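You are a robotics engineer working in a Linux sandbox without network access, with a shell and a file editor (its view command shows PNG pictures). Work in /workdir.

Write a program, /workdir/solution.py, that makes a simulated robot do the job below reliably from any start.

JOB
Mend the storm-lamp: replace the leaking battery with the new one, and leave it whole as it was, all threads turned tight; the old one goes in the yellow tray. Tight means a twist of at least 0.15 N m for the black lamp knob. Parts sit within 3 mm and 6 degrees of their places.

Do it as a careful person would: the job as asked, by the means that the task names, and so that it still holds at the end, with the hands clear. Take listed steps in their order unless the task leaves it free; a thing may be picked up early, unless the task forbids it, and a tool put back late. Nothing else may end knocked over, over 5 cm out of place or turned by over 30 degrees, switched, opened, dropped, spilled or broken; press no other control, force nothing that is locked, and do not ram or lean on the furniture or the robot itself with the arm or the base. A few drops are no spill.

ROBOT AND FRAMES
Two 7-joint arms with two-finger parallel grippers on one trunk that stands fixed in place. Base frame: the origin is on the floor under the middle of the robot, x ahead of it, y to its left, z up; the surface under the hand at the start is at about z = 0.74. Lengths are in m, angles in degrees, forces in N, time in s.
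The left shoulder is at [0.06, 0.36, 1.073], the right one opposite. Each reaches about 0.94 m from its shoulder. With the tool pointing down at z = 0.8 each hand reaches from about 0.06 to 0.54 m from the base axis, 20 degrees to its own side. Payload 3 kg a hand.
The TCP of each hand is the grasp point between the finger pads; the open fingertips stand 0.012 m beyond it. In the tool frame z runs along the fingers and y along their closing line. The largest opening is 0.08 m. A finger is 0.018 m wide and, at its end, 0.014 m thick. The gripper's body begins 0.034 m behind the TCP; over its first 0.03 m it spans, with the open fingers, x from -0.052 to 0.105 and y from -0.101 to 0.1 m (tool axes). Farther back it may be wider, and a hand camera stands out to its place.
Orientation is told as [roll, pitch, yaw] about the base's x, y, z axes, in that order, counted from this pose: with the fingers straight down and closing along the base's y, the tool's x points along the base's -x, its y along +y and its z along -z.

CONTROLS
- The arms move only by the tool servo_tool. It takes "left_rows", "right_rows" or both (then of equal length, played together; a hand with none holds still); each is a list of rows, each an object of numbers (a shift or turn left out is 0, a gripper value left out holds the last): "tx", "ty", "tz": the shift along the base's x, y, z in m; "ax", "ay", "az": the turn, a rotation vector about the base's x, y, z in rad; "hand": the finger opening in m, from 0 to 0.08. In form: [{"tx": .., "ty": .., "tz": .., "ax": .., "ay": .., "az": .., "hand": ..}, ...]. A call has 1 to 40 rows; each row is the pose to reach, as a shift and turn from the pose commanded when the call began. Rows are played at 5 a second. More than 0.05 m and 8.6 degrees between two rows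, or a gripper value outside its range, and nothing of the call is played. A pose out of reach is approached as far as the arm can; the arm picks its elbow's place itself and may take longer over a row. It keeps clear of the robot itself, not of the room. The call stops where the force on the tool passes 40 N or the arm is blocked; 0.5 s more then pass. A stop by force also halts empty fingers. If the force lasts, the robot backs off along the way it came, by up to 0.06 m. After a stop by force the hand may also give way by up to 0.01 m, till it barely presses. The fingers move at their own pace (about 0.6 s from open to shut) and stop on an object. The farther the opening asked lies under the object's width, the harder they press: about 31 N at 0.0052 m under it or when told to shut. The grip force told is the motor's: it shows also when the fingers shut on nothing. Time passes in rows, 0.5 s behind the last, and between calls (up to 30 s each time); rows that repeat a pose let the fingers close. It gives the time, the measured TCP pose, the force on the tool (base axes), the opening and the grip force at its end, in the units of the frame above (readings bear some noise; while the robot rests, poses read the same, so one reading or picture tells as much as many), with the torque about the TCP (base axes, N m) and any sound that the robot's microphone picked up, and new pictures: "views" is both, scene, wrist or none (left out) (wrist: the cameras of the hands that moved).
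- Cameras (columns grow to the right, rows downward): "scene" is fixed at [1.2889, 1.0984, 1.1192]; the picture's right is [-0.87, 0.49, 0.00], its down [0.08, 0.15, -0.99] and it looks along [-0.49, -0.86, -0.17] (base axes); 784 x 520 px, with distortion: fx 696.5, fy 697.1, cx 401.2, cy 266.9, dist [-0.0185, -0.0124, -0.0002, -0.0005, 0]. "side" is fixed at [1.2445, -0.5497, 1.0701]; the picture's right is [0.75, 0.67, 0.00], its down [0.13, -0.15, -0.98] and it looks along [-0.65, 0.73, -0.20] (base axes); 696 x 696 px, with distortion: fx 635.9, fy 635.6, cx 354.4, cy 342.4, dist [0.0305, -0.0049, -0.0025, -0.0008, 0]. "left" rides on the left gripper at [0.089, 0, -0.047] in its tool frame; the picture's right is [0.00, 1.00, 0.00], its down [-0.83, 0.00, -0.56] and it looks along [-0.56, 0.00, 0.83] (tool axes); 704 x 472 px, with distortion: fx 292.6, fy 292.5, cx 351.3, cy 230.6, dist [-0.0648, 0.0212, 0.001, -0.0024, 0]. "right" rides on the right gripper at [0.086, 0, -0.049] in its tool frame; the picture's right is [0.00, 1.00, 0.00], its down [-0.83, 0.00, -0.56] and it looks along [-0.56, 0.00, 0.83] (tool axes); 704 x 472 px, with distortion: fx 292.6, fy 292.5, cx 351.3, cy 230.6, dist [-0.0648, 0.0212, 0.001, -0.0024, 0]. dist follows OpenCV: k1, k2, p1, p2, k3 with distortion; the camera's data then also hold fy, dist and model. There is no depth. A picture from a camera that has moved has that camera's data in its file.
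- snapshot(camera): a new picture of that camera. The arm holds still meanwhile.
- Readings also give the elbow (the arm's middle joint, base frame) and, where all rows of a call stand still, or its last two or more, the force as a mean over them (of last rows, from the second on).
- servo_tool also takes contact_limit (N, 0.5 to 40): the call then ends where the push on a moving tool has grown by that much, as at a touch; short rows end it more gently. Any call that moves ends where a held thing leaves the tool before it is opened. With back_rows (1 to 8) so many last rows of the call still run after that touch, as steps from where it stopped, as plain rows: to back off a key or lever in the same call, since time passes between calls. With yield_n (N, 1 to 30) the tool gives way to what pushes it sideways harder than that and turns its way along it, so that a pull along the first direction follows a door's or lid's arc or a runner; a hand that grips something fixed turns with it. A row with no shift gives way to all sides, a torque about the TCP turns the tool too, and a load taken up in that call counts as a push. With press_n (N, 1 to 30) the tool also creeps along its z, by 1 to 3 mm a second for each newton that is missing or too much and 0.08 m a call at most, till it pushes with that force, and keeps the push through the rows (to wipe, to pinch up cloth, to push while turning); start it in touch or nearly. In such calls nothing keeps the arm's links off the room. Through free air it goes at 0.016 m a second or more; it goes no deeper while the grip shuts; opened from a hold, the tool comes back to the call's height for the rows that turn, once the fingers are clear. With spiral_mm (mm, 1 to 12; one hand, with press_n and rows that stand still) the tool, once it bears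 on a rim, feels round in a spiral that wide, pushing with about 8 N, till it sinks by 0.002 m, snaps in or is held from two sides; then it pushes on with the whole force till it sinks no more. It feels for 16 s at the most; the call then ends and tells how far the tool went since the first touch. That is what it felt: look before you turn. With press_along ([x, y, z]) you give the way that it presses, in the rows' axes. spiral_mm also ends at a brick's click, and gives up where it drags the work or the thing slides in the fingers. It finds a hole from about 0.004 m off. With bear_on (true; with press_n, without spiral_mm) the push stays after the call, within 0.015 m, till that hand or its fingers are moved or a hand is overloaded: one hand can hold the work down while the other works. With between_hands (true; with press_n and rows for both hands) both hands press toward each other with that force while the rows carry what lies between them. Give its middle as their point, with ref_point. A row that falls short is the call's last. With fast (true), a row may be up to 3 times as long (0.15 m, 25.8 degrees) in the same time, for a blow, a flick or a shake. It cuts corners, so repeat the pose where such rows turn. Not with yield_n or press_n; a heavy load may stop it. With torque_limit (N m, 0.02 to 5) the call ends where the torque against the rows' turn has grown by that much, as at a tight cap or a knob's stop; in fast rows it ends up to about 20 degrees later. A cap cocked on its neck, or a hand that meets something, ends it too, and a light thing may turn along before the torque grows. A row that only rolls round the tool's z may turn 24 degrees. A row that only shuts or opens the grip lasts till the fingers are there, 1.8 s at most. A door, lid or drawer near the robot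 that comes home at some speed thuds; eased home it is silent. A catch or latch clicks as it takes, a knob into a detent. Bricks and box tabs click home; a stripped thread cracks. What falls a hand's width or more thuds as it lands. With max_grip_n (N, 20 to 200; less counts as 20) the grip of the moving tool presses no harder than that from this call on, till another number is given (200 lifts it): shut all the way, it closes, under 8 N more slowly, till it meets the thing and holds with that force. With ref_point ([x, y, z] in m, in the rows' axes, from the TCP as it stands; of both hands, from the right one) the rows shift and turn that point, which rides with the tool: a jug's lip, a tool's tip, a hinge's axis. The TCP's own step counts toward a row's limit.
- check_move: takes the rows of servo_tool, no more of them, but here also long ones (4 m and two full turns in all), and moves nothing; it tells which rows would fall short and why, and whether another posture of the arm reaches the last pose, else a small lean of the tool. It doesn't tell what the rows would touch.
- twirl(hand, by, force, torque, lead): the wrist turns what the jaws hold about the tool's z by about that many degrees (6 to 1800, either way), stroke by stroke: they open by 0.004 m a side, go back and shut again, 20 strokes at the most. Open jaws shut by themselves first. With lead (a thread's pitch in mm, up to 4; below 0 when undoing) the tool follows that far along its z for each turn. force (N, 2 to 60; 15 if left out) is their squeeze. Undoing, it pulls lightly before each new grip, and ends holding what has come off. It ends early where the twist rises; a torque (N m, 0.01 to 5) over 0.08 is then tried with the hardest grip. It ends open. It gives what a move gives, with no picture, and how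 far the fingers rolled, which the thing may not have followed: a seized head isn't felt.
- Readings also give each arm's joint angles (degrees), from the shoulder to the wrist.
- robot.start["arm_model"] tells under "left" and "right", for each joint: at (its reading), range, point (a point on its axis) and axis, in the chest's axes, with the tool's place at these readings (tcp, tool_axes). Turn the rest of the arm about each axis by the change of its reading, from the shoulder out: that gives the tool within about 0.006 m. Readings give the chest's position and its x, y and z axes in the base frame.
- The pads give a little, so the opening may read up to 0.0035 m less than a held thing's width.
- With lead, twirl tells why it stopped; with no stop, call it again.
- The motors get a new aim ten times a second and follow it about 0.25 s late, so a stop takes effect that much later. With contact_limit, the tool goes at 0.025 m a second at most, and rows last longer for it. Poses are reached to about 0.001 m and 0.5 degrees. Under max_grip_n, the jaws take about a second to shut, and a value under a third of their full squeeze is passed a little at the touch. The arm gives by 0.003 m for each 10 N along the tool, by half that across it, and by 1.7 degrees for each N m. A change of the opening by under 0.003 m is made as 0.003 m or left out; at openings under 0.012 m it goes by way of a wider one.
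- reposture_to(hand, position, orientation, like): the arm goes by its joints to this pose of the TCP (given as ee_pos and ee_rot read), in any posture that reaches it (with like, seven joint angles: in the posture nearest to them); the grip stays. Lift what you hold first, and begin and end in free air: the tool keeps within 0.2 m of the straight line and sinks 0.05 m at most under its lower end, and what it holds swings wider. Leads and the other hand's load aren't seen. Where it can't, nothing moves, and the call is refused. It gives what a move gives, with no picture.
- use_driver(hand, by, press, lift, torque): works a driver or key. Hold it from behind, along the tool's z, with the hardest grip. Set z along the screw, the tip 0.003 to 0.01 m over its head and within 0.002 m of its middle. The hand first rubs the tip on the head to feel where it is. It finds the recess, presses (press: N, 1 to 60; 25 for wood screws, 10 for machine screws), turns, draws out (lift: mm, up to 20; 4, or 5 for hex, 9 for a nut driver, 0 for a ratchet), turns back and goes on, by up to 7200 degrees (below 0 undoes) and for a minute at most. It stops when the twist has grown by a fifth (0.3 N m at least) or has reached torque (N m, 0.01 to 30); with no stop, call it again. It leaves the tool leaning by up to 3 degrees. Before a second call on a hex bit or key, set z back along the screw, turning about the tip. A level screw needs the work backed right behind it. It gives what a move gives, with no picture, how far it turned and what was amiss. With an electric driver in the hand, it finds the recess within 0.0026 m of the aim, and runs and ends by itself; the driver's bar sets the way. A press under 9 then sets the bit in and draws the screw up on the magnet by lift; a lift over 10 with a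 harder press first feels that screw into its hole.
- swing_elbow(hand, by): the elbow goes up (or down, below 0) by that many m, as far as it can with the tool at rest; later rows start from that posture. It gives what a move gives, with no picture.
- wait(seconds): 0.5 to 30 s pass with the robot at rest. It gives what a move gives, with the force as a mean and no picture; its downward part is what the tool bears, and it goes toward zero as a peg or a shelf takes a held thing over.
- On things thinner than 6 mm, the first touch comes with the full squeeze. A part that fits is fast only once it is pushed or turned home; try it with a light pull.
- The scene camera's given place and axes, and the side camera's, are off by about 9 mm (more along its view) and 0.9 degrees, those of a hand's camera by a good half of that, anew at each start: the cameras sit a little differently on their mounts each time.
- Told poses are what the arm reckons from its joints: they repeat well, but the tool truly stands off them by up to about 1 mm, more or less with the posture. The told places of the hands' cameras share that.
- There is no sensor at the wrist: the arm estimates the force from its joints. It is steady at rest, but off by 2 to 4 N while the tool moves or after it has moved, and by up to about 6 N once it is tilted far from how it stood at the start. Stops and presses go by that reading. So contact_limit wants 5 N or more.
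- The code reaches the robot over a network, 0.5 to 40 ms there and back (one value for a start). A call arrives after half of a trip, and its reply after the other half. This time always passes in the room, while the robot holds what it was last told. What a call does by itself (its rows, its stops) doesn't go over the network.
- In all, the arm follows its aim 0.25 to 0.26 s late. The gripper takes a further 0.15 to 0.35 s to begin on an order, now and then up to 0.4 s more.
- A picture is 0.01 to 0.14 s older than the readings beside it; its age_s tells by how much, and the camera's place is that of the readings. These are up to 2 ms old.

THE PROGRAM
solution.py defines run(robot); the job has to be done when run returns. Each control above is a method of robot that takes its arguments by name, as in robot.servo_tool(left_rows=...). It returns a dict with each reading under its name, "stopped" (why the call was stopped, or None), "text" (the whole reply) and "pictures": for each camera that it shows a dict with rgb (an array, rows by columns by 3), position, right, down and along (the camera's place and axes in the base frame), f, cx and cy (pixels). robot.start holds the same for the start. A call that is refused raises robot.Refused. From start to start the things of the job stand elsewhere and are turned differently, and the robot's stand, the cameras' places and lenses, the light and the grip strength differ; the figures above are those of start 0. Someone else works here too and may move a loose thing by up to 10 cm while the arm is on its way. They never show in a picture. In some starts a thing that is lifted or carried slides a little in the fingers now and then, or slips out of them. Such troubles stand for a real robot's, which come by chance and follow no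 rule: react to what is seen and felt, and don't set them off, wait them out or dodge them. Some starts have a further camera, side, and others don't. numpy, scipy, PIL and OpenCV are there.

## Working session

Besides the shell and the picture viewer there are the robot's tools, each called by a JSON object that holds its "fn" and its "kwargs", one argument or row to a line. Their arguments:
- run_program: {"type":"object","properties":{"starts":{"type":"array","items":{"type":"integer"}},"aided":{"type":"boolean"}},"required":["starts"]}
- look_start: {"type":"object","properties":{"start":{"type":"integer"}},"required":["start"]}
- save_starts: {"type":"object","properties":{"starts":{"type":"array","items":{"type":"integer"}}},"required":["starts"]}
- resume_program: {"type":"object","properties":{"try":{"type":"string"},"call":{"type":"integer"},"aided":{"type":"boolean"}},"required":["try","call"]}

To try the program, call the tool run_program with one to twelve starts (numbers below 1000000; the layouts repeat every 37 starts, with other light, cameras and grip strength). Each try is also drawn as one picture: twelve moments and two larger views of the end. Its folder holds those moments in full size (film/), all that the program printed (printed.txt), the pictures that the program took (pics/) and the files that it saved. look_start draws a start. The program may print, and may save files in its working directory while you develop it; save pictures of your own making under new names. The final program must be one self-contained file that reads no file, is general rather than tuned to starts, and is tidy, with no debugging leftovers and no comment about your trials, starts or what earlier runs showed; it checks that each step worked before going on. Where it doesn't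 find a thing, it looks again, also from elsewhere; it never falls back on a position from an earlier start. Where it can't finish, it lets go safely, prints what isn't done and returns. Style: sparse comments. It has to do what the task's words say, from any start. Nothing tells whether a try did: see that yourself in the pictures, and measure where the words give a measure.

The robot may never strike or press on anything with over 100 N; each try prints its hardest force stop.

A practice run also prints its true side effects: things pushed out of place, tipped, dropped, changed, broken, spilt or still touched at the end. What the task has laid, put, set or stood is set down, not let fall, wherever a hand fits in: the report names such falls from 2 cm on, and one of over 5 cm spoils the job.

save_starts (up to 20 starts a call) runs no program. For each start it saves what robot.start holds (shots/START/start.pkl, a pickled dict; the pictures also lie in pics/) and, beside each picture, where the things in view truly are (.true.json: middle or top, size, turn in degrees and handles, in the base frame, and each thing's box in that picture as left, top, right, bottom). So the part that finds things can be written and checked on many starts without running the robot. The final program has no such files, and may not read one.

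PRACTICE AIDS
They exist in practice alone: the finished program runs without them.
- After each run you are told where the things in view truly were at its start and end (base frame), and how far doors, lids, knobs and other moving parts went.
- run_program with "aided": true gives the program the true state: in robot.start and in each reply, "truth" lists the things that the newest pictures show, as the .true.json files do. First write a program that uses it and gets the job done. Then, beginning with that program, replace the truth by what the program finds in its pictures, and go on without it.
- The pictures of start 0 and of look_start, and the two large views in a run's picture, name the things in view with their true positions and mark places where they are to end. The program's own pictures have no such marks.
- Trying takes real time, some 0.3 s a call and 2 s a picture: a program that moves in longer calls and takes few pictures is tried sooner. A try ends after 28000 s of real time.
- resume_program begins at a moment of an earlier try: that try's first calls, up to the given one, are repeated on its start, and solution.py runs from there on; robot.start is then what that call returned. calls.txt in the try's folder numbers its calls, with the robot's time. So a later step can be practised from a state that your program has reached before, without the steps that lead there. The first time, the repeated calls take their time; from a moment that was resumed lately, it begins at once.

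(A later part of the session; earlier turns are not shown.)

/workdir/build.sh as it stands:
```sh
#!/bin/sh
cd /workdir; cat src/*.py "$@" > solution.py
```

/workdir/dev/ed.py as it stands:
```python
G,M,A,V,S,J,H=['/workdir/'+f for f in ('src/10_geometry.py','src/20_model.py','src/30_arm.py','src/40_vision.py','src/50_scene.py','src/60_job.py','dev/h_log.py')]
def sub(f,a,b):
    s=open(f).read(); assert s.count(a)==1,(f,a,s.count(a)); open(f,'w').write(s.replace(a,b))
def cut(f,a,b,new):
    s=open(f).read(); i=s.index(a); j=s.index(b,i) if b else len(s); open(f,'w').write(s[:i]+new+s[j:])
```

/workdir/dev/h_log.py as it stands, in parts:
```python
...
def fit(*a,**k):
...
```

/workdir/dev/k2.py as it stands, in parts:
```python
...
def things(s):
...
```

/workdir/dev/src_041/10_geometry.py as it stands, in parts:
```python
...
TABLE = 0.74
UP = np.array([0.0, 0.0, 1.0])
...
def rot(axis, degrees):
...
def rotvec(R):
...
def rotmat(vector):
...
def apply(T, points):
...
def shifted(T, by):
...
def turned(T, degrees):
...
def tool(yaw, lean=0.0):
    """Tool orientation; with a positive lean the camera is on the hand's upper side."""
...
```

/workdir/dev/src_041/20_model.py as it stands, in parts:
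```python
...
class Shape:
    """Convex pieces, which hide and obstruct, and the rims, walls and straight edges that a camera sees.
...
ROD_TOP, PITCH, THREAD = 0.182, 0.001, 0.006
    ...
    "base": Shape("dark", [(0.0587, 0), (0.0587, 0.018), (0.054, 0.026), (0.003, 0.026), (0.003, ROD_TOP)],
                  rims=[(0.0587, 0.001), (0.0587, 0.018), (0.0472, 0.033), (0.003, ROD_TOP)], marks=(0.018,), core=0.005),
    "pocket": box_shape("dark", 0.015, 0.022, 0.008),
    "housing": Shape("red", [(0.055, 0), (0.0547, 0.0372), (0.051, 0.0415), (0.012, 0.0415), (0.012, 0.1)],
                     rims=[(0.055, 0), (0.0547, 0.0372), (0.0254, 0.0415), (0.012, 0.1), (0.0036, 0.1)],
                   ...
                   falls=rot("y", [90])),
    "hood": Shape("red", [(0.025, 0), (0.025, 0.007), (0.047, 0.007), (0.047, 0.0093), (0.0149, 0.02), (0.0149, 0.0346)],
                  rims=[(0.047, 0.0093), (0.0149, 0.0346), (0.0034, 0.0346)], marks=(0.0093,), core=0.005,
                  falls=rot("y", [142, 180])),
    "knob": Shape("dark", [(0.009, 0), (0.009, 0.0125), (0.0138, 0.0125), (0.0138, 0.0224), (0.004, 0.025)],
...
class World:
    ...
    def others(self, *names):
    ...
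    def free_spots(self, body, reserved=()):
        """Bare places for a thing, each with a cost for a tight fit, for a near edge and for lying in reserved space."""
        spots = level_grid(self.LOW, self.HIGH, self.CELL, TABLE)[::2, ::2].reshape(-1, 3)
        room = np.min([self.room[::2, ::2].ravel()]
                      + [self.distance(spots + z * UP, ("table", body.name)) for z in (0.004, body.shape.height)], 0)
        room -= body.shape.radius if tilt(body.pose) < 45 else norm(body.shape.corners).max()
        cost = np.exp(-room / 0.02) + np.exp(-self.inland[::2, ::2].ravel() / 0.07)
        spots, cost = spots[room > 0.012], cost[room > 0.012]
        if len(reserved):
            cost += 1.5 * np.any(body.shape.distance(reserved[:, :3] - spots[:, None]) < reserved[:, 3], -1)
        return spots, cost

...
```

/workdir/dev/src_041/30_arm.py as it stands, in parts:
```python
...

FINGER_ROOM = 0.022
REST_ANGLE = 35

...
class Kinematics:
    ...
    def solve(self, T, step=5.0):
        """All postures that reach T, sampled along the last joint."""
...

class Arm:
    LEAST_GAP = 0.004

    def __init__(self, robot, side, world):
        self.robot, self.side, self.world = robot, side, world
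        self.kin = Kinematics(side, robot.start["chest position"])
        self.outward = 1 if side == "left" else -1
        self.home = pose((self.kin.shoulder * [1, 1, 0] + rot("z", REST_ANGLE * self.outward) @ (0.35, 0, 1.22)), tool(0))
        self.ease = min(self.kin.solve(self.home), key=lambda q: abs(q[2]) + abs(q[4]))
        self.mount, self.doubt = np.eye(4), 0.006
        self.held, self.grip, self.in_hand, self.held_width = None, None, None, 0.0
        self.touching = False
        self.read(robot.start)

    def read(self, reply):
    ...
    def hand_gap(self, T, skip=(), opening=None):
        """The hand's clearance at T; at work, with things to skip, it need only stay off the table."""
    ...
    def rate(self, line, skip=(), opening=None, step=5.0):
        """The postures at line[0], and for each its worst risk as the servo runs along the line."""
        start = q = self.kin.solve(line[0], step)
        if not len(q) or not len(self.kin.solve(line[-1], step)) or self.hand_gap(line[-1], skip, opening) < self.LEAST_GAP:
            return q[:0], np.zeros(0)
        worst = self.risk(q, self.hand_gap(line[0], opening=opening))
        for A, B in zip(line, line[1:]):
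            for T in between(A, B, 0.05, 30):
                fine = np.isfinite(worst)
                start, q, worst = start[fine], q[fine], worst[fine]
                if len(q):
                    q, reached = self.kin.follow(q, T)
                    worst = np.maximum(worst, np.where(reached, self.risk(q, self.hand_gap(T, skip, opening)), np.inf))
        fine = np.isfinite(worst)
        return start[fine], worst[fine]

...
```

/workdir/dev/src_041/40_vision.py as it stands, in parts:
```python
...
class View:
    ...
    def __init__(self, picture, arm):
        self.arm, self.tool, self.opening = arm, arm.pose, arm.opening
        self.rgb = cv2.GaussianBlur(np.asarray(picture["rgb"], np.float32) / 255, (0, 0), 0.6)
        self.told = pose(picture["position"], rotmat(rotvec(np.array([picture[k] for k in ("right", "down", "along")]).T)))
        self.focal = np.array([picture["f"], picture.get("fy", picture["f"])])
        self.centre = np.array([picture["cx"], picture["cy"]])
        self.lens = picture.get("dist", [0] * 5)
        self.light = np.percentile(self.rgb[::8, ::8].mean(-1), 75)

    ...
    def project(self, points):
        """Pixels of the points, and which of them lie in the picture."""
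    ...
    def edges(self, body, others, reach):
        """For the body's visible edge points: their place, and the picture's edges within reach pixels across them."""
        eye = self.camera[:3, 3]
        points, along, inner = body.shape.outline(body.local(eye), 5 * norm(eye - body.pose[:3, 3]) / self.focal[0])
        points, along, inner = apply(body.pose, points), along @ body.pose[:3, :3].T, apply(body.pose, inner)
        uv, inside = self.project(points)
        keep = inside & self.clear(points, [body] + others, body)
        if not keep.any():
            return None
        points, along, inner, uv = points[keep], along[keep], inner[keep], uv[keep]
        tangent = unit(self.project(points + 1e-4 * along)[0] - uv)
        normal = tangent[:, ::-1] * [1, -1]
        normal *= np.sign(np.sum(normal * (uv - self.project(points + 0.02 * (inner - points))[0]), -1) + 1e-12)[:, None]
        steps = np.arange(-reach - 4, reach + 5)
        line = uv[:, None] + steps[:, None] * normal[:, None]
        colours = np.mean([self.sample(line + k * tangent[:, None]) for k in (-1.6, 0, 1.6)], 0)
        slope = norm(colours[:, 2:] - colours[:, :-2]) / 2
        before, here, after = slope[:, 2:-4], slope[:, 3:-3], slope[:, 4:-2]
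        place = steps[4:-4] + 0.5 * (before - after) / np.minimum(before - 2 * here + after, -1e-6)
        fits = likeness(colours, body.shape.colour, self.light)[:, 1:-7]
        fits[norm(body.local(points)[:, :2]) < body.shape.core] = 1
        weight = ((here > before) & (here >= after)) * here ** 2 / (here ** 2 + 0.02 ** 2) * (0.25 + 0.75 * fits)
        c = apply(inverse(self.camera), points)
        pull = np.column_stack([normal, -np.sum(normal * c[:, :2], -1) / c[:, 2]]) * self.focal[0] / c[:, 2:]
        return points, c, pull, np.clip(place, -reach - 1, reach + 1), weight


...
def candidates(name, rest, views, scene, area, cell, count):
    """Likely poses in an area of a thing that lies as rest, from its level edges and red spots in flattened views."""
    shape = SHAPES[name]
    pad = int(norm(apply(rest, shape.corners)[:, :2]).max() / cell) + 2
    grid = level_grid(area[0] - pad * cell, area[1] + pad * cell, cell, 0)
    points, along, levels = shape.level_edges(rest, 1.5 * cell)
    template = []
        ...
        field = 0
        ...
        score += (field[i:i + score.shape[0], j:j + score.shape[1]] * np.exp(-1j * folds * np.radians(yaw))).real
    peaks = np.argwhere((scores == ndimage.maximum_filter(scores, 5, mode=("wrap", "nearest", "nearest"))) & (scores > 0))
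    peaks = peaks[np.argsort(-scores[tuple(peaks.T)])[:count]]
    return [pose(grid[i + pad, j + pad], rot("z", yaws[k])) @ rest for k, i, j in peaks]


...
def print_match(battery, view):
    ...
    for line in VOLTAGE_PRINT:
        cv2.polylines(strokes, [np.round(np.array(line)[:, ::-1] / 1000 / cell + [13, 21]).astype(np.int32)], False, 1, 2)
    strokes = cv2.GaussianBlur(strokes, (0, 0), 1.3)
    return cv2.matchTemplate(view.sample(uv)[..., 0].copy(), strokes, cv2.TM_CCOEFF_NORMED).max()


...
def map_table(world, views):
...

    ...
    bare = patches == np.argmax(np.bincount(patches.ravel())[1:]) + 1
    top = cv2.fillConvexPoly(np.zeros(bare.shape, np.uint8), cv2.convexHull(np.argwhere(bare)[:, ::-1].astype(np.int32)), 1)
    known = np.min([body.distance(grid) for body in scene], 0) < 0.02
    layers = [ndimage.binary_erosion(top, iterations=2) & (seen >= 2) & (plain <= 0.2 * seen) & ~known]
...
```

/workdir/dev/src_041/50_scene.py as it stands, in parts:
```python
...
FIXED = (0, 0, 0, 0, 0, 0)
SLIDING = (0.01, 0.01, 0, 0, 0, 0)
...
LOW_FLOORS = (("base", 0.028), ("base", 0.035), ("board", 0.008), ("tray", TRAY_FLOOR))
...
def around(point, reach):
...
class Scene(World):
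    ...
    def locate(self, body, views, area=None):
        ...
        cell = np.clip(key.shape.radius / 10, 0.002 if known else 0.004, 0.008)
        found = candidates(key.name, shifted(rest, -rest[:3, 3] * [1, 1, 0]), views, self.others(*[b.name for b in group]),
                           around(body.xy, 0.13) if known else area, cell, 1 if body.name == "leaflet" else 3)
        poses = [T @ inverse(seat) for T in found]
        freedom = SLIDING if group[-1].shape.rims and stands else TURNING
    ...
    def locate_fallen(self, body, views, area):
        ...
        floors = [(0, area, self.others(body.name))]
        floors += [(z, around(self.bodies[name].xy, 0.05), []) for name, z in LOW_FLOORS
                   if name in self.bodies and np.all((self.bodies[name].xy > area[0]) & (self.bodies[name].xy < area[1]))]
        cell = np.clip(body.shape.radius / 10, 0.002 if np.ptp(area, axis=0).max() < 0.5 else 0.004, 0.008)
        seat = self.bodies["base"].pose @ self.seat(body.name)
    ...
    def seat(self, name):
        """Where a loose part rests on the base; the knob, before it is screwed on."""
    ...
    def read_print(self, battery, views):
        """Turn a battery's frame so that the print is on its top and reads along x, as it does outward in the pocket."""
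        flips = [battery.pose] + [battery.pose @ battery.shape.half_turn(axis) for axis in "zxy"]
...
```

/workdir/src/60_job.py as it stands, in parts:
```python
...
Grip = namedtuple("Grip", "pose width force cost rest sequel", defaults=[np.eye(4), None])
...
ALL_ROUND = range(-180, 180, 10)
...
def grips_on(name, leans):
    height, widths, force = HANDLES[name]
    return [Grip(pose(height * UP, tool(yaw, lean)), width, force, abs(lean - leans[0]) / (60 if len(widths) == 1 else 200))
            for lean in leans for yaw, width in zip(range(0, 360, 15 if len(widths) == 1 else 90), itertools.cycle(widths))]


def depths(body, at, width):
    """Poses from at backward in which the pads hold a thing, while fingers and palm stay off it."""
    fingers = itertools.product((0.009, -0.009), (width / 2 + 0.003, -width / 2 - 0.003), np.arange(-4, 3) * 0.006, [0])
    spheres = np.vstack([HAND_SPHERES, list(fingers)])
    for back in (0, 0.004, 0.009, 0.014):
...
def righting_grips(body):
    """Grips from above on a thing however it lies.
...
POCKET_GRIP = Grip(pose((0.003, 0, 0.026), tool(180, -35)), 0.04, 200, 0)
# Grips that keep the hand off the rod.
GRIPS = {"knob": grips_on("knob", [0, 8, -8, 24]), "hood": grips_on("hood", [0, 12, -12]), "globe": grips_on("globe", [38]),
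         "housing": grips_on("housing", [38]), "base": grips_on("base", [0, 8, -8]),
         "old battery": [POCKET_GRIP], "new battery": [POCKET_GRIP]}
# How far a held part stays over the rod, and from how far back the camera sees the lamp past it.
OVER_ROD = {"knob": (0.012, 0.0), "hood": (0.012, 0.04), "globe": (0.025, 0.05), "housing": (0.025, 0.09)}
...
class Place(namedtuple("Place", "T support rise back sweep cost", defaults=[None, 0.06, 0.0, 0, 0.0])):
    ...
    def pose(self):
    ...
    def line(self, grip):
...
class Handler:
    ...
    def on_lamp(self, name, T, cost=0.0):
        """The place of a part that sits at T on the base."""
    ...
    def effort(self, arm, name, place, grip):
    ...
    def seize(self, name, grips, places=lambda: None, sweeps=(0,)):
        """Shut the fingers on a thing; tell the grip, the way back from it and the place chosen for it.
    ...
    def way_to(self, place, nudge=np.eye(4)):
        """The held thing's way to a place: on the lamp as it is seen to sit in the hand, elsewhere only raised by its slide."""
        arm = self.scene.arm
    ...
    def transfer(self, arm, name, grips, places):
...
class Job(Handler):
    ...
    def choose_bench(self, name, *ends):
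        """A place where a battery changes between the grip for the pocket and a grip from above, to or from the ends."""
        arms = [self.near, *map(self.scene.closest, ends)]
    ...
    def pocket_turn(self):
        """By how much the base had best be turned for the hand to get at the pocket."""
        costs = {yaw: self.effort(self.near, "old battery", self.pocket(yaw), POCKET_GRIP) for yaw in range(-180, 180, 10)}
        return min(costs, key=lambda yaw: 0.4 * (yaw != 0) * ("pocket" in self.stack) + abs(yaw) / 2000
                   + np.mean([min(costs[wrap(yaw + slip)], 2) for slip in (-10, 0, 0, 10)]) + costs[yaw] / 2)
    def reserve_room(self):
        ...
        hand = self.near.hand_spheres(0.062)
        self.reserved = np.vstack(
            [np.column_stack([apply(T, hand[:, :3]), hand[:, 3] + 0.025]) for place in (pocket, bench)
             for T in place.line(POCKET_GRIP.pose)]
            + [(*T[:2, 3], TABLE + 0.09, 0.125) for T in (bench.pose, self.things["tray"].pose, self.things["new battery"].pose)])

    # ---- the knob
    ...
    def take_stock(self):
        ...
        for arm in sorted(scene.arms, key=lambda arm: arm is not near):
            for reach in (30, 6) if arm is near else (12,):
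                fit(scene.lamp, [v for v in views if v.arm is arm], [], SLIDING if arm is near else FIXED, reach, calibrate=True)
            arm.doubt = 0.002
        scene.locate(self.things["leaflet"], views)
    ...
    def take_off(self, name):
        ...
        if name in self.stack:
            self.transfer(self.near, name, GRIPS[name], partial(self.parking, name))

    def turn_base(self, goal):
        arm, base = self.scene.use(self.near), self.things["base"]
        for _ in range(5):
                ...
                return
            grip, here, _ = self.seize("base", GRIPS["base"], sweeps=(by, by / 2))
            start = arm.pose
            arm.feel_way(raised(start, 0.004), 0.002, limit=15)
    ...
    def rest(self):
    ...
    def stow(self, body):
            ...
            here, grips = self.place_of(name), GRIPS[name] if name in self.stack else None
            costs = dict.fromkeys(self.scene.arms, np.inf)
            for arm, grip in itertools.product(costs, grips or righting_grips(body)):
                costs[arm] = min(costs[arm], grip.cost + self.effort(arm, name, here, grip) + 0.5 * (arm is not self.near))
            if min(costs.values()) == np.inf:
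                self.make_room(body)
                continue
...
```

```bash
cd /workdir/dev && python - <<'E'
from ed import *
sub(M,'''                  rims=[(0.0587, 0.001), (0.0587, 0.018), (0.0472, 0.033), (0.003, ROD_TOP)], marks=(0.018,), core=0.005),
''','''                  rims=[(0.0587, 0.001), (0.0587, 0.018), (0.0472, 0.033), (0.003, ROD_TOP)],
                  marks=(0.018,), core=0.005),
''')
sub(M,'''    "hood": Shape("red", [(0.025, 0), (0.025, 0.007), (0.047, 0.007), (0.047, 0.0093), (0.0149, 0.02), (0.0149, 0.0346)],
''','''    "hood": Shape("red", [(0.025, 0), (0.025, 0.007), (0.047, 0.007), (0.047, 0.0093), (0.0149, 0.02),
                          (0.0149, 0.0346)],
''')
sub(M,'"""Bare places for a thing, each with a cost for a tight fit, for a near edge and for lying in reserved space."""','"""Bare places for a thing, each with a cost for a tight fit, a near edge and taking up reserved space."""')
sub(A,'''        self.home = pose((self.kin.shoulder * [1, 1, 0] + rot("z", REST_ANGLE * self.outward) @ (0.35, 0, 1.22)), tool(0))
''','''        self.home = pose(self.kin.shoulder * [1, 1, 0] + rot("z", REST_ANGLE * self.outward) @ (0.35, 0, 1.22), tool(0))
''')
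sub(A,'''        if not len(q) or not len(self.kin.solve(line[-1], step)) or self.hand_gap(line[-1], skip, opening) < self.LEAST_GAP:
''','''        if not (len(q) and len(self.kin.solve(line[-1], step)) and self.hand_gap(line[-1], skip, opening) >= LEAST_GAP):
''')
sub(A,'''class Arm:
    LEAST_GAP = 0.004

''','''class Arm:
''')
sub(A,'''FINGER_ROOM = 0.022
''','''FINGER_ROOM, LEAST_GAP = 0.022, 0.004
''')
s=open(A).read(); open(A,'w').write(s.replace('self.LEAST_GAP','LEAST_GAP'))
sub(V,'''        self.told = pose(picture["position"], rotmat(rotvec(np.array([picture[k] for k in ("right", "down", "along")]).T)))
''','''        axes = np.column_stack([picture["right"], picture["down"], picture["along"]])
        self.told = pose(picture["position"], rotmat(rotvec(axes)))
''')
sub(V,'''        normal *= np.sign(np.sum(normal * (uv - self.project(points + 0.02 * (inner - points))[0]), -1) + 1e-12)[:, None]
''','''        outward = uv - self.project(points + 0.02 * (inner - points))[0]
        normal *= np.sign(np.sum(normal * outward, -1) + 1e-12)[:, None]
''')
sub(V,'''    peaks = np.argwhere((scores == ndimage.maximum_filter(scores, 5, mode=("wrap", "nearest", "nearest"))) & (scores > 0))
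''','''    highest = ndimage.maximum_filter(scores, 5, mode=("wrap", "nearest", "nearest"))
    peaks = np.argwhere((scores == highest) & (scores > 0))
''')
sub(V,'''        cv2.polylines(strokes, [np.round(np.array(line)[:, ::-1] / 1000 / cell + [13, 21]).astype(np.int32)], False, 1, 2)
''','''        corners = np.round(np.array(line)[:, ::-1] / 1000 / cell + [13, 21]).astype(np.int32)
        cv2.polylines(strokes, [corners], False, 1, 2)
''')
sub(V,'''    top = cv2.fillConvexPoly(np.zeros(bare.shape, np.uint8), cv2.convexHull(np.argwhere(bare)[:, ::-1].astype(np.int32)), 1)
''','''    hull = cv2.convexHull(np.argwhere(bare)[:, ::-1].astype(np.int32))
    top = cv2.fillConvexPoly(np.zeros(bare.shape, np.uint8), hull, 1)
''')
sub(S,'''        found = candidates(key.name, shifted(rest, -rest[:3, 3] * [1, 1, 0]), views, self.others(*[b.name for b in group]),
                           around(body.xy, 0.13) if known else area, cell, 1 if body.name == "leaflet" else 3)
''','''        scene = self.others(*[part.name for part in group])
        found = candidates(key.name, shifted(rest, -rest[:3, 3] * [1, 1, 0]), views, scene,
                           around(body.xy, 0.13) if known else area, cell, 1 if body.name == "leaflet" else 3)
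''')
sub(S,'''        floors += [(z, around(self.bodies[name].xy, 0.05), []) for name, z in LOW_FLOORS
                   if name in self.bodies and np.all((self.bodies[name].xy > area[0]) & (self.bodies[name].xy < area[1]))]
''','''        floors += [(z, around(low.xy, 0.05), []) for name, z in LOW_FLOORS for low in self.others()
                   if low.name == name and np.all((low.xy > area[0]) & (low.xy < area[1]))]
''')
sub(S,'''"""Turn a battery's frame so that the print is on its top and reads along x, as it does outward in the pocket."""''','''"""Turn a battery's frame so that the print is on top and reads along x, which points outward in the pocket."""''')
sub(J,'''    return [Grip(pose(height * UP, tool(yaw, lean)), width, force, abs(lean - leans[0]) / (60 if len(widths) == 1 else 200))
            for lean in leans for yaw, width in zip(range(0, 360, 15 if len(widths) == 1 else 90), itertools.cycle(widths))]
''','''    step, cheapness = (15, 60) if len(widths) == 1 else (90, 200)
    return [Grip(pose(height * UP, tool(yaw, lean)), width, force, abs(lean - leans[0]) / cheapness)
            for lean in leans for yaw, width in zip(range(0, 360, step), itertools.cycle(widths))]
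''')
sub(J,'''    fingers = itertools.product((0.009, -0.009), (width / 2 + 0.003, -width / 2 - 0.003), np.arange(-4, 3) * 0.006, [0])
''','''    half = width / 2 + 0.003
    fingers = itertools.product((0.009, -0.009), (half, -half), np.arange(-4, 3) * 0.006, [0])
''')
sub(J,'''GRIPS = {"knob": grips_on("knob", [0, 8, -8, 24]), "hood": grips_on("hood", [0, 12, -12]), "globe": grips_on("globe", [38]),
         "housing": grips_on("housing", [38]), "base": grips_on("base", [0, 8, -8]),
         "old battery": [POCKET_GRIP], "new battery": [POCKET_GRIP]}
''','''GRIPS = {"knob": grips_on("knob", [0, 8, -8, 24]), "hood": grips_on("hood", [0, 12, -12]),
         "globe": grips_on("globe", [38]), "housing": grips_on("housing", [38]), "base": grips_on("base", [0, 8, -8]),
         "old battery": [POCKET_GRIP], "new battery": [POCKET_GRIP]}
''')
sub(J,'''"""The held thing's way to a place: on the lamp as it is seen to sit in the hand, elsewhere only raised by its slide."""''','''"""The held thing's way to a place: on the lamp as it sits in the hand, elsewhere only raised by its slide."""''')
sub(J,'''"""A place where a battery changes between the grip for the pocket and a grip from above, to or from the ends."""''','''"""A place where a battery changes from the pocket's grip to one from above that serves the ends, or back."""''')
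sub(J,'''        costs = {yaw: self.effort(self.near, "old battery", self.pocket(yaw), POCKET_GRIP) for yaw in range(-180, 180, 10)}
''','''        costs = {yaw: self.effort(self.near, "old battery", self.pocket(yaw), POCKET_GRIP) for yaw in ALL_ROUND}
''')
sub(J,'''        self.reserved = np.vstack(
            [np.column_stack([apply(T, hand[:, :3]), hand[:, 3] + 0.025]) for place in (pocket, bench)
             for T in place.line(POCKET_GRIP.pose)]
            + [(*T[:2, 3], TABLE + 0.09, 0.125) for T in (bench.pose, self.things["tray"].pose, self.things["new battery"].pose)])
''','''        hands = [np.column_stack([apply(T, hand[:, :3]), hand[:, 3] + 0.025])
                 for place in (pocket, bench) for T in place.line(POCKET_GRIP.pose)]
        spots = (bench.pose[:2, 3], self.things["tray"].xy, self.things["new battery"].xy)
        self.reserved = np.vstack(hands + [(*xy, TABLE + 0.09, 0.125) for xy in spots])
''')
sub(J,'''            for reach in (30, 6) if arm is near else (12,):
                fit(scene.lamp, [v for v in views if v.arm is arm], [], SLIDING if arm is near else FIXED, reach, calibrate=True)
''','''            own = [view for view in views if view.arm is arm]
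            for reach in (30, 6) if arm is near else (12,):
                fit(scene.lamp, own, [], SLIDING if arm is near else FIXED, reach, calibrate=True)
''')
sub(J,'''            self.transfer(self.near, name, GRIPS[name],
                          lambda: [self.on_lamp(name, turned(self.scene.seat(name), yaw), 1.0 * (yaw != 0 and name != "knob"))
                                   for yaw in range(0, 360, 30)])
''','''            seats = [self.on_lamp(name, turned(self.scene.seat(name), yaw), 1.0 * (yaw != 0 and name != "knob"))
                     for yaw in range(0, 360, 30)]
            self.transfer(self.near, name, GRIPS[name], lambda: seats)
''')
sub(J,'''            costs = dict.fromkeys(self.scene.arms, np.inf)
            for arm, grip in itertools.product(costs, grips or righting_grips(body)):
                costs[arm] = min(costs[arm], grip.cost + self.effort(arm, name, here, grip) + 0.5 * (arm is not self.near))
''','''            costs = dict.fromkeys(self.scene.arms, np.inf)
            for arm, grip in itertools.product(costs, grips or righting_grips(body)):
                cost = grip.cost + self.effort(arm, name, here, grip) + 0.5 * (arm is not self.near)
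                costs[arm] = min(costs[arm], cost)
''')
sub(J,'''            grip, here, _ = self.seize("base", GRIPS["base"], sweeps=(by, by / 2))
''','''            _, here, _ = self.seize("base", GRIPS["base"], sweeps=(by, by / 2))
''')
E
cd .. && ./build.sh && awk 'length>120{print FILENAME":"FNR": "$0}' src/*.py; grep -n "LEAST_GAP" dev/*.py | head; ./build.sh dev/h_log.py; cd dev; python fake.py 5 17 | cut -c1-150; tail -4 /tmp/f0.txt | cut -c1-100
```

```text
5 ok 357 calls 31 s [2, 3, 4, 3, 3, 1, 2, 4, 1, 2, 2, 1, 0, 3, 1] [] 
      kno270:0.42 kno270:0.42 kno:0.5>0.29 hoo:0.06>0.36 glo:0.17>0.5 hou:0.33>0.15+ bas10:0.24 old:0.16>0.12 old*:0.1>0.81 new:0.92>0.08 new:0.31>0.1
17 ok 349 calls 20 s [3, 2, 1, 0, 0, 1, 3, 1, 1, 1, 0, 1, 1, 2, 0] [] 
      kno270:0.4 kno270:0.4 kno:0.47>0.07 hoo:0.03>0.02 glo:0.14>0.01 hou:0.31>0.0 bas60:0.21 old:0.09>0.3 old*:0.08>0.64 new:0.57>0.14 new:0.22>0.09 
17 ok 349 calls 20 s [3, 3, 1, 0, 1, 1, 4, 1, 1, 1, 0, 1, 1, 2, 0] [] 
      kno270:0.4 kno270:0.4 kno:0.47>0.07 hoo:0.03>0.02 glo:0.14>0.01 hou:0.31>0.0 bas60:0.21 old:0.
18 ok 362 calls 17 s [2, 3, 1, 0, 1, 1, 2, 2, 1, 1, 0, 1, 1, 2, 0] [] 
      kno270:0.39 kno270:0.39 kno:0.46>0.02 hoo:0.01>0.0 glo:0.12>0.01 hou:0.29>0.05 bas40:0.21 old:
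```

{"fn": "run_program", "kwargs": {
  "starts": [200,201,202,203,204,205,206,207,208,209,210,211]
}}

```text
start 200: the program ran to its end; ended at 1069 s after 706 calls; force stops 0; side effects: none; picture: runs/042_start200/film.png
truly, at the start (base frame, m): storm lamp base middle [0.736, -0.083, 0.831], turned -76.0 degrees; new battery middle [0.818, -0.218, 0.757], turned 35.0 degrees; red lamp housing middle [0.736, -0.083, 0.816], turned -76.0 degrees; frosted lamp globe middle [0.736, -0.083, 0.845], turned -76.0 degrees; red lamp hood middle [0.736, -0.083, 0.893], turned -76.0 degrees; black lamp knob middle [0.736, -0.083, 0.923], turned -76.0 degrees; scrap top [0.755, 0.32, 0.744], turned -107.0 degrees; battery board middle [0.693, -0.291, 0.744], turned -53.0 degrees; yellow tray middle [0.755, 0.32, 0.751], turned -107.0 degrees
truly, at the end (base frame, m): storm lamp base middle [0.734, -0.083, 0.831], turned -76.0 degrees; new battery middle [0.74, -0.107, 0.783], turned -76.0 degrees; red lamp housing middle [0.734, -0.084, 0.816], turned -76.0 degrees; frosted lamp globe middle [0.734, -0.084, 0.845], turned -74.0 degrees; red lamp hood middle [0.734, -0.084, 0.893], turned -74.0 degrees; black lamp knob middle [0.734, -0.083, 0.923], turned 13.0 degrees; leaking battery middle [0.755, 0.321, 0.761], turned 133.0 degrees; scrap top [0.755, 0.32, 0.744], turned -107.0 degrees
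[142 231s] TROUBLE taking the hood off : the hood slipped out of the fingers <  [0.73, -0.08, 0.93]
[157 249s] #30 fallen True 4 hood ? True [(257, 0.62)] cpu 2
[428 692s] TROUBLE putting the knob back : the knob slipped out of the fingers <  [0.6, -0.16, 0.79]
[440 718s] #94 fallen True 4 knob ? False [(138, 0.8)] cpu 11
[698 1056s] tight 0.06 0.43 0.45. 0.45. 0.47. 0.46.
[706 1069s] The lamp is whole
[706 1069s] end cpu 76

start 201: the program ran to its end; ended at 833 s after 527 calls; force stops 0; side effects: none; picture: runs/042_start201/film.png
truly, at the start (base frame, m): storm lamp base middle [0.8, 0.129, 0.831], turned 39.0 degrees; new battery middle [0.852, 0.529, 0.757], turned 133.0 degrees; red lamp housing middle [0.8, 0.129, 0.816], turned 39.0 degrees; frosted lamp globe middle [0.8, 0.129, 0.845], turned 39.0 degrees; red lamp hood middle [0.8, 0.129, 0.893], turned 39.0 degrees; black lamp knob middle [0.8, 0.129, 0.923], turned 39.0 degrees; scrap top [0.764, -0.167, 0.744], turned 59.0 degrees; small orange t-shirt middle [0.588, -0.246, 0.773], its own corners (two of the hem, then the upper outer ends) [[0.653, -0.24, 0.741], [0.605, -0.244, 0.741], [0.555, -0.146, 0.741], [0.642, -0.319, 0.741]], the middle of its top edge [0.508, -0.233, 0.742], 19% lying open; storm lamp leaflet middle [0.584, 0.197, 0.873], turned 93.0 degrees; yellow tray middle [0.764, -0.167, 0.751], turned 59.0 degrees
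truly, at the end (base frame, m): storm lamp base middle [0.801, 0.126, 0.831], turned 40.0 degrees; new battery middle [0.819, 0.142, 0.783], turned 41.0 degrees; red lamp housing middle [0.801, 0.127, 0.816], turned 43.0 degrees; frosted lamp globe middle [0.801, 0.126, 0.845], turned 41.0 degrees; red lamp hood middle [0.801, 0.127, 0.893], turned 41.0 degrees; black lamp knob middle [0.801, 0.126, 0.923], turned -104.0 degrees; leaking battery middle [0.764, -0.167, 0.761], turned -152.0 degrees; scrap top [0.764, -0.167, 0.744], turned 59.0 degrees
[520 821s] tight 0.14 0.14 0.22 0.34. 0.31. 0.24. 0.36.
[527 833s] The lamp is whole
[527 833s] end cpu 53

start 202: the program ran to its end; ended at 959 s after 630 calls; force stops 0; side effects: none; picture: runs/042_start202/film.png
truly, at the start (base frame, m): storm lamp base middle [0.747, 0.114, 0.831], turned 60.0 degrees; new battery middle [0.86, 0.361, 0.765], turned 32.0 degrees; red lamp housing middle [0.747, 0.114, 0.816], turned 60.0 degrees; frosted lamp globe middle [0.747, 0.114, 0.845], turned 60.0 degrees; red lamp hood middle [0.747, 0.114, 0.893], turned 60.0 degrees; black lamp knob middle [0.747, 0.114, 0.923], turned 60.0 degrees; scrap top [0.802, -0.255, 0.744], turned 92.0 degrees; small orange t-shirt middle [0.588, -0.346, 0.773], its own corners (two of the hem, then the upper outer ends) [[0.653, -0.34, 0.741], [0.605, -0.344, 0.741], [0.555, -0.246, 0.741], [0.642, -0.419, 0.741]], the middle of its top edge [0.508, -0.333, 0.742], 19% lying open; storm lamp leaflet middle [0.507, 0.017, 0.873], turned 86.0 degrees
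truly, at the end (base frame, m): storm lamp base middle [0.75, 0.115, 0.831], turned 64.0 degrees; new battery middle [0.761, 0.136, 0.783], turned 64.0 degrees; red lamp housing middle [0.75, 0.115, 0.816], turned 66.0 degrees; frosted lamp globe middle [0.75, 0.115, 0.845], turned 65.0 degrees; red lamp hood middle [0.75, 0.116, 0.893], turned 65.0 degrees; black lamp knob middle [0.75, 0.115, 0.923], turned 15.0 degrees; leaking battery middle [0.8, -0.252, 0.761], turned -118.0 degrees; scrap top [0.802, -0.255, 0.744], turned 92.0 degrees
[64 117s] TROUBLE taking the knob off : the lamp is not under the hand <  [0.75, 0.11, 0.92]
[623 949s] tight 0.25 0.17. 0.27. 0.31. 0.33. 0.28.
[630 959s] The lamp is whole
[630 959s] end cpu 60

start 203: the program ran to its end; ended at 821 s after 520 calls; force stops 0; side effects: none; picture: runs/042_start203/film.png
truly, at the start (base frame, m): storm lamp base middle [0.686, -0.114, 0.831], turned -126.0 degrees; new battery middle [0.729, -0.36, 0.762], turned 5.0 degrees; red lamp housing middle [0.686, -0.114, 0.816], turned -126.0 degrees; frosted lamp globe middle [0.686, -0.114, 0.845], turned -126.0 degrees; red lamp hood middle [0.686, -0.114, 0.893], turned -126.0 degrees; black lamp knob middle [0.686, -0.114, 0.923], turned -126.0 degrees; scrap top [0.738, 0.107, 0.744], turned -84.0 degrees; yellow tray middle [0.738, 0.107, 0.751], turned -84.0 degrees; battery board middle [0.77, -0.42, 0.744], turned -60.0 degrees
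truly, at the end (base frame, m): storm lamp base middle [0.688, -0.113, 0.831], turned -128.0 degrees; new battery middle [0.673, -0.132, 0.783], turned -128.0 degrees; red lamp housing middle [0.688, -0.113, 0.816], turned -128.0 degrees; frosted lamp globe middle [0.688, -0.113, 0.845], turned -128.0 degrees; red lamp hood middle [0.688, -0.113, 0.893], turned -131.0 degrees; black lamp knob middle [0.688, -0.113, 0.923], turned 102.0 degrees; leaking battery middle [0.737, 0.106, 0.761], turned 36.0 degrees; scrap top [0.738, 0.107, 0.744], turned -84.0 degrees
[514 812s] tight 0.21 0.21. 0.31. 0.34. 0.49.
[520 821s] The lamp is whole
[520 821s] end cpu 47

start 204: the program ran to its end; ended at 892 s after 554 calls; force stops 0; side effects: none; picture: runs/042_start204/film.png
truly, at the start (base frame, m): storm lamp base middle [0.854, 0.3, 0.831], turned 133.0 degrees; new battery middle [0.911, 0.435, 0.757], turned 62.0 degrees; red lamp housing middle [0.854, 0.3, 0.816], turned 133.0 degrees; frosted lamp globe middle [0.854, 0.3, 0.845], turned 133.0 degrees; red lamp hood middle [0.854, 0.3, 0.893], turned 133.0 degrees; black lamp knob middle [0.854, 0.3, 0.923], turned 133.0 degrees; scrap top [0.833, -0.144, 0.744], turned 112.0 degrees; storm lamp leaflet middle [0.535, 0.245, 0.873], turned 94.0 degrees; small orange t-shirt middle [0.638, -0.196, 0.773], its own corners (two of the hem, then the upper outer ends) [[0.703, -0.19, 0.741], [0.655, -0.194, 0.741], [0.605, -0.096, 0.741], [0.692, -0.269, 0.741]], the middle of its top edge [0.558, -0.183, 0.742], 19% lying open
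truly, at the end (base frame, m): storm lamp base middle [0.857, 0.3, 0.831], turned 132.0 degrees; new battery middle [0.842, 0.318, 0.783], turned 132.0 degrees; red lamp housing middle [0.858, 0.3, 0.816], turned 133.0 degrees; frosted lamp globe middle [0.858, 0.3, 0.845], turned 133.0 degrees; red lamp hood middle [0.857, 0.3, 0.893], turned 135.0 degrees; black lamp knob middle [0.857, 0.3, 0.923], turned 100.0 degrees; leaking battery middle [0.828, -0.147, 0.761], turned -8.0 degrees; scrap top [0.833, -0.144, 0.744], turned 112.0 degrees
[390 657s] #86 fallen True 4 knob ? False [(106, 0.79)] cpu 8
[401 681s] TROUBLE putting the knob back : the left arm can't reach [0.9 0.3 0.9] <  [0.72, 0.29, 0.82]
[547 881s] tight 0.25. 0.25. 0.23. 0.23. 0.36. 0.32. 0.30.
[554 892s] The lamp is whole
[554 892s] end cpu 69

start 205: the program ran to its end; ended at 758 s after 483 calls; force stops 0; side effects: none; picture: runs/042_start205/film.png
truly, at the start (base frame, m): storm lamp base middle [0.736, 0.19, 0.831], turned 130.0 degrees; new battery middle [0.87, 0.38, 0.757], turned 60.0 degrees; red lamp housing middle [0.736, 0.19, 0.816], turned 130.0 degrees; frosted lamp globe middle [0.736, 0.19, 0.845], turned 130.0 degrees; red lamp hood middle [0.736, 0.19, 0.893], turned 130.0 degrees; black lamp knob middle [0.736, 0.19, 0.923], turned 130.0 degrees; scrap top [0.83, -0.168, 0.744], turned 92.0 degrees; small orange t-shirt middle [0.588, -0.246, 0.773], its own corners (two of the hem, then the upper outer ends) [[0.653, -0.24, 0.741], [0.605, -0.244, 0.741], [0.555, -0.146, 0.741], [0.642, -0.319, 0.741]], the middle of its top edge [0.508, -0.233, 0.742], 19% lying open; storm lamp leaflet middle [0.486, 0.207, 0.873], turned 90.0 degrees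; yellow tray middle [0.83, -0.168, 0.751], turned 92.0 degrees; battery board middle [0.779, 0.352, 0.744], turned 90.0 degrees
truly, at the end (base frame, m): storm lamp base middle [0.739, 0.191, 0.831], turned 126.0 degrees; new battery middle [0.725, 0.211, 0.783], turned 126.0 degrees; red lamp housing middle [0.739, 0.191, 0.816], turned 124.0 degrees; frosted lamp globe middle [0.738, 0.191, 0.845], turned 124.0 degrees; red lamp hood middle [0.739, 0.191, 0.893], turned 125.0 degrees; black lamp knob middle [0.739, 0.191, 0.923], turned -5.0 degrees; leaking battery middle [0.831, -0.166, 0.761], turned 31.0 degrees; scrap top [0.83, -0.168, 0.744], turned 92.0 degrees
[475 747s] tight 0.21 0.11. 0.38 0.50. 0.43. 0.41. 0.49.
[483 758s] The lamp is whole
[483 758s] end cpu 47

start 206: the program ran to its end; ended at 908 s after 574 calls; force stops 0; side effects: none; picture: runs/042_start206/film.png
truly, at the start (base frame, m): storm lamp base middle [0.715, 0.202, 0.831], turned 123.0 degrees; new battery middle [0.824, 0.498, 0.765], turned 51.0 degrees; red lamp housing middle [0.715, 0.202, 0.816], turned 123.0 degrees; frosted lamp globe middle [0.715, 0.202, 0.845], turned 123.0 degrees; red lamp hood middle [0.715, 0.202, 0.893], turned 123.0 degrees; black lamp knob middle [0.715, 0.202, 0.923], turned 123.0 degrees; scrap top [0.827, -0.176, 0.744], turned 118.0 degrees; storm lamp leaflet middle [0.491, 0.203, 0.873], turned 94.0 degrees; small orange t-shirt middle [0.588, -0.246, 0.773], its own corners (two of the hem, then the upper outer ends) [[0.653, -0.24, 0.741], [0.605, -0.244, 0.741], [0.555, -0.146, 0.741], [0.642, -0.319, 0.741]], the middle of its top edge [0.508, -0.233, 0.742], 19% lying open
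truly, at the end (base frame, m): storm lamp base middle [0.719, 0.199, 0.831], turned 120.0 degrees; new battery middle [0.707, 0.219, 0.783], turned 120.0 degrees; red lamp housing middle [0.719, 0.199, 0.816], turned 120.0 degrees; frosted lamp globe middle [0.719, 0.198, 0.845], turned 7.0 degrees; red lamp hood middle [0.719, 0.199, 0.893], turned 121.0 degrees; black lamp knob middle [0.719, 0.199, 0.923], turned 4.0 degrees; leaking battery middle [0.829, -0.176, 0.761], turned -2.0 degrees; scrap top [0.827, -0.176, 0.744], turned 118.0 degrees
[333 551s] #70 hold [  0.7   2.1 -30.3] [-1.4  0.4 -0. ] globe ? [(100, 0.5), (103, 0.52), (102, 0.49), (128, 0.62), (127, 0.62)]
[335 556s] TROUBLE putting the globe back : the globe slipped out of the fingers <  [0.66, 0.34, 1.02]
[345 568s] #74 fallen True 4 globe ? False [(517, 0.67)] cpu 4
[378 629s] #82 fallen True 4 globe ? False [(372, 0.56)] cpu 1
[556 896s] tight 0.28 0.23. 0.28. 0.31. 0.37.
[563 908s] The lamp is whole
[563 908s] end cpu 66

start 207: the program ran to its end; ended at 850 s after 548 calls; force stops 0; side effects: none; picture: runs/042_start207/film.png
truly, at the start (base frame, m): storm lamp base middle [0.697, 0.147, 0.831], turned 51.0 degrees; new battery middle [0.86, 0.215, 0.757], turned 178.0 degrees; red lamp housing middle [0.697, 0.147, 0.816], turned 51.0 degrees; frosted lamp globe middle [0.697, 0.147, 0.845], turned 51.0 degrees; red lamp hood middle [0.697, 0.147, 0.893], turned 51.0 degrees; black lamp knob middle [0.697, 0.147, 0.923], turned 51.0 degrees; scrap top [0.821, -0.24, 0.744], turned 103.0 degrees; small orange t-shirt middle [0.588, -0.346, 0.773], its own corners (two of the hem, then the upper outer ends) [[0.653, -0.34, 0.741], [0.605, -0.344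, 0.741], [0.555, -0.246, 0.741], [0.642, -0.419, 0.741]], the middle of its top edge [0.508, -0.333, 0.742], 19% lying open; storm lamp leaflet middle [0.487, 0.033, 0.873], turned 86.0 degrees; yellow tray middle [0.821, -0.24, 0.751], turned 103.0 degrees
truly, at the end (base frame, m): storm lamp base middle [0.7, 0.147, 0.831], turned 52.0 degrees; new battery middle [0.715, 0.167, 0.783], turned 52.0 degrees; red lamp housing middle [0.7, 0.148, 0.816], turned 53.0 degrees; frosted lamp globe middle [0.7, 0.148, 0.845], turned 53.0 degrees; red lamp hood middle [0.7, 0.148, 0.893], turned 48.0 degrees; black lamp knob middle [0.7, 0.147, 0.923], turned -81.0 degrees; leaking battery middle [0.823, -0.242, 0.761], turned -77.0 degrees; scrap top [0.821, -0.24, 0.744], turned 103.0 degrees
[184 307s] TROUBLE taking the housing off : the housing slipped out of the fingers <  [0.7, 0.15, 0.9]
[202 327s] #40 fallen True 4 housing ? True [(543, 0.85)] cpu 6
[366 591s] #76 hold [  0.4  -0.5 -21.1] [ 0.5 -0.1  0. ] globe ? [(104, 0.48), (92, 0.43), (143, 0.68), (143, 0.68), (143, 0.68)]
[541 839s] tight 0.15. 0.14. 0.31. 0.28. 0.24. 0.36. 0.55.
[548 850s] The lamp is whole
[548 850s] end cpu 57

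start 208: the program ran to its end; ended at 868 s after 540 calls; force stops 0; side effects: none; picture: runs/042_start208/film.png
truly, at the start (base frame, m): storm lamp base middle [0.634, -0.16, 0.831], turned -108.0 degrees; new battery middle [0.683, -0.419, 0.765], turned 7.0 degrees; red lamp housing middle [0.634, -0.16, 0.816], turned -108.0 degrees; frosted lamp globe middle [0.634, -0.16, 0.845], turned -108.0 degrees; red lamp hood middle [0.634, -0.16, 0.893], turned -108.0 degrees; black lamp knob middle [0.634, -0.16, 0.923], turned -108.0 degrees; scrap top [0.708, 0.198, 0.744], turned -89.0 degrees; yellow tray middle [0.708, 0.198, 0.751], turned -89.0 degrees; battery board middle [0.733, -0.375, 0.744], turned -105.0 degrees
truly, at the end (base frame, m): storm lamp base middle [0.639, -0.159, 0.831], turned -110.0 degrees; new battery middle [0.63, -0.181, 0.783], turned -110.0 degrees; red lamp housing middle [0.639, -0.159, 0.816], turned -110.0 degrees; frosted lamp globe middle [0.639, -0.16, 0.845], turned -110.0 degrees; red lamp hood middle [0.639, -0.159, 0.893], turned -114.0 degrees; black lamp knob middle [0.639, -0.159, 0.923], turned 108.0 degrees; leaking battery middle [0.706, 0.198, 0.761], turned -89.0 degrees; scrap top [0.708, 0.198, 0.744], turned -89.0 degrees
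[533 858s] tight 0.15 0.12 0.24 0.31. 0.42. 0.53. 0.54.
[540 868s] The lamp is whole
[540 868s] end cpu 51

start 209: the program ran to its end; ended at 1101 s after 708 calls; force stops 0; side effects: none; picture: runs/042_start209/film.png
truly, at the start (base frame, m): storm lamp base middle [0.771, -0.129, 0.831], turned -65.0 degrees; new battery middle [0.72, -0.296, 0.765], turned 36.0 degrees; red lamp housing middle [0.771, -0.129, 0.816], turned -65.0 degrees; frosted lamp globe middle [0.771, -0.129, 0.845], turned -65.0 degrees; red lamp hood middle [0.771, -0.129, 0.893], turned -65.0 degrees; black lamp knob middle [0.771, -0.129, 0.923], turned -65.0 degrees; scrap top [0.691, 0.196, 0.744], turned -82.0 degrees; battery board middle [0.711, -0.335, 0.744], turned -98.0 degrees; yellow tray middle [0.691, 0.196, 0.751], turned -82.0 degrees
truly, at the end (base frame, m): storm lamp base middle [0.772, -0.13, 0.831], turned -70.0 degrees; new battery middle [0.78, -0.151, 0.783], turned -70.0 degrees; red lamp housing middle [0.772, -0.129, 0.816], turned -70.0 degrees; frosted lamp globe middle [0.772, -0.129, 0.845], turned -70.0 degrees; red lamp hood middle [0.771, -0.13, 0.893], turned -70.0 degrees; black lamp knob middle [0.772, -0.13, 0.923], turned 168.0 degrees; leaking battery middle [0.688, 0.196, 0.761], turned 38.0 degrees; scrap top [0.691, 0.196, 0.744], turned -82.0 degrees
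[303 484s] TROUBLE putting the new battery in : the new battery slipped out of the fingers <  [0.68, -0.06, 0.85]
[314 504s] #66 fallen True 4 new battery ? False [(150, 0.83)] cpu 2
[353 562s] #76 fallen True 4 new battery ? False [(110, 0.7)] cpu 1
[381 604s] #84 fallen True 4 new battery ? False [(137, 0.84)] cpu 1
[411 660s] #92 fallen True 4 new battery ? False [(131, 0.84)] cpu 1
[700 1088s] tight 0.18. 0.17. 0.20. 0.33. 0.28. 0.41. 0.40.
[708 1101s] The lamp is whole
[708 1101s] end cpu 77

start 210: the program ran to its end; ended at 1100 s after 666 calls; force stops 0; side effects: none; picture: runs/042_start210/film.png
truly, at the start (base frame, m): storm lamp base middle [0.845, 0.21, 0.831], turned 134.0 degrees; new battery middle [0.814, 0.374, 0.765], turned -126.0 degrees; red lamp housing middle [0.845, 0.21, 0.816], turned 134.0 degrees; frosted lamp globe middle [0.845, 0.21, 0.845], turned 134.0 degrees; red lamp hood middle [0.845, 0.21, 0.893], turned 134.0 degrees; black lamp knob middle [0.845, 0.21, 0.923], turned 134.0 degrees; scrap top [0.802, -0.177, 0.744], turned 120.0 degrees; storm lamp leaflet middle [0.564, 0.138, 0.873], turned 98.0 degrees; small orange t-shirt middle [0.588, -0.246, 0.773], its own corners (two of the hem, then the upper outer ends) [[0.653, -0.24, 0.741], [0.605, -0.244, 0.741], [0.555, -0.146, 0.741], [0.642, -0.319, 0.741]], the middle of its top edge [0.508, -0.233, 0.742], 19% lying open; yellow tray middle [0.802, -0.177, 0.751], turned 120.0 degrees
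truly, at the end (base frame, m): storm lamp base middle [0.848, 0.212, 0.831], turned 129.0 degrees; new battery middle [0.833, 0.232, 0.783], turned 129.0 degrees; red lamp housing middle [0.849, 0.213, 0.816], turned 128.0 degrees; frosted lamp globe middle [0.849, 0.213, 0.845], turned 127.0 degrees; red lamp hood middle [0.848, 0.213, 0.893], turned 127.0 degrees; black lamp knob middle [0.848, 0.212, 0.923], turned -117.0 degrees; leaking battery middle [0.801, -0.18, 0.761], turned -177.0 degrees; scrap top [0.802, -0.177, 0.744], turned 120.0 degrees
[272 464s] TROUBLE putting the new battery in : the new battery slipped out of the fingers <  [0.81, 0.37, 0.83]
[284 492s] #58 fallen True 4 new battery ? False [(127, 0.85)] cpu 2
[423 731s] TROUBLE putting the knob back : the knob slipped out of the fingers <  [0.7, 0.26, 0.82]
[433 752s] #94 fallen True 4 knob ? False [(124, 0.71)] cpu 12
[461 806s] #102 fallen True 4 knob ? False [(125, 0.76)] cpu 6
[487 853s] #110 fallen True 4 knob ? False [(101, 0.83)] cpu 6
[659 1088s] tight 0.24 0.23. 0.24. 0.31. 0.30. 0.27. 0.39.
[666 1100s] The lamp is whole
[666 1100s] end cpu 94

start 211: the program ran to its end; ended at 877 s after 548 calls; force stops 0; side effects: none; picture: runs/042_start211/film.png
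truly, at the start (base frame, m): storm lamp base middle [0.761, 0.007, 0.831], turned 122.0 degrees; new battery middle [0.871, 0.284, 0.757], turned -99.0 degrees; red lamp housing middle [0.761, 0.007, 0.816], turned 122.0 degrees; frosted lamp globe middle [0.761, 0.007, 0.845], turned 122.0 degrees; red lamp hood middle [0.761, 0.007, 0.893], turned 122.0 degrees; black lamp knob middle [0.761, 0.007, 0.923], turned 122.0 degrees; scrap top [0.836, -0.196, 0.744], turned 57.0 degrees; storm lamp leaflet middle [0.507, 0.183, 0.873], turned 83.0 degrees; small orange t-shirt middle [0.588, -0.296, 0.773], its own corners (two of the hem, then the upper outer ends) [[0.653, -0.29, 0.741], [0.605, -0.294, 0.741], [0.555, -0.196, 0.741], [0.642, -0.369, 0.741]], the middle of its top edge [0.508, -0.283, 0.742], 19% lying open; yellow tray middle [0.836, -0.196, 0.751], turned 57.0 degrees; battery board middle [0.855, 0.393, 0.744], turned 93.0 degrees
truly, at the end (base frame, m): storm lamp base middle [0.759, 0.01, 0.831], turned 121.0 degrees; new battery middle [0.747, 0.031, 0.783], turned 121.0 degrees; red lamp housing middle [0.759, 0.011, 0.816], turned 121.0 degrees; frosted lamp globe middle [0.759, 0.011, 0.845], turned 121.0 degrees; red lamp hood middle [0.759, 0.011, 0.893], turned 120.0 degrees; black lamp knob middle [0.759, 0.01, 0.923], turned 50.0 degrees; leaking battery middle [0.832, -0.195, 0.761], turned -94.0 degrees; scrap top [0.836, -0.196, 0.744], turned 57.0 degrees
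[541 865s] tight 0.13. 0.11. 0.34 0.31. 0.33. 0.35. 0.34.
[548 877s] The lamp is whole
[548 877s] end cpu 58
```

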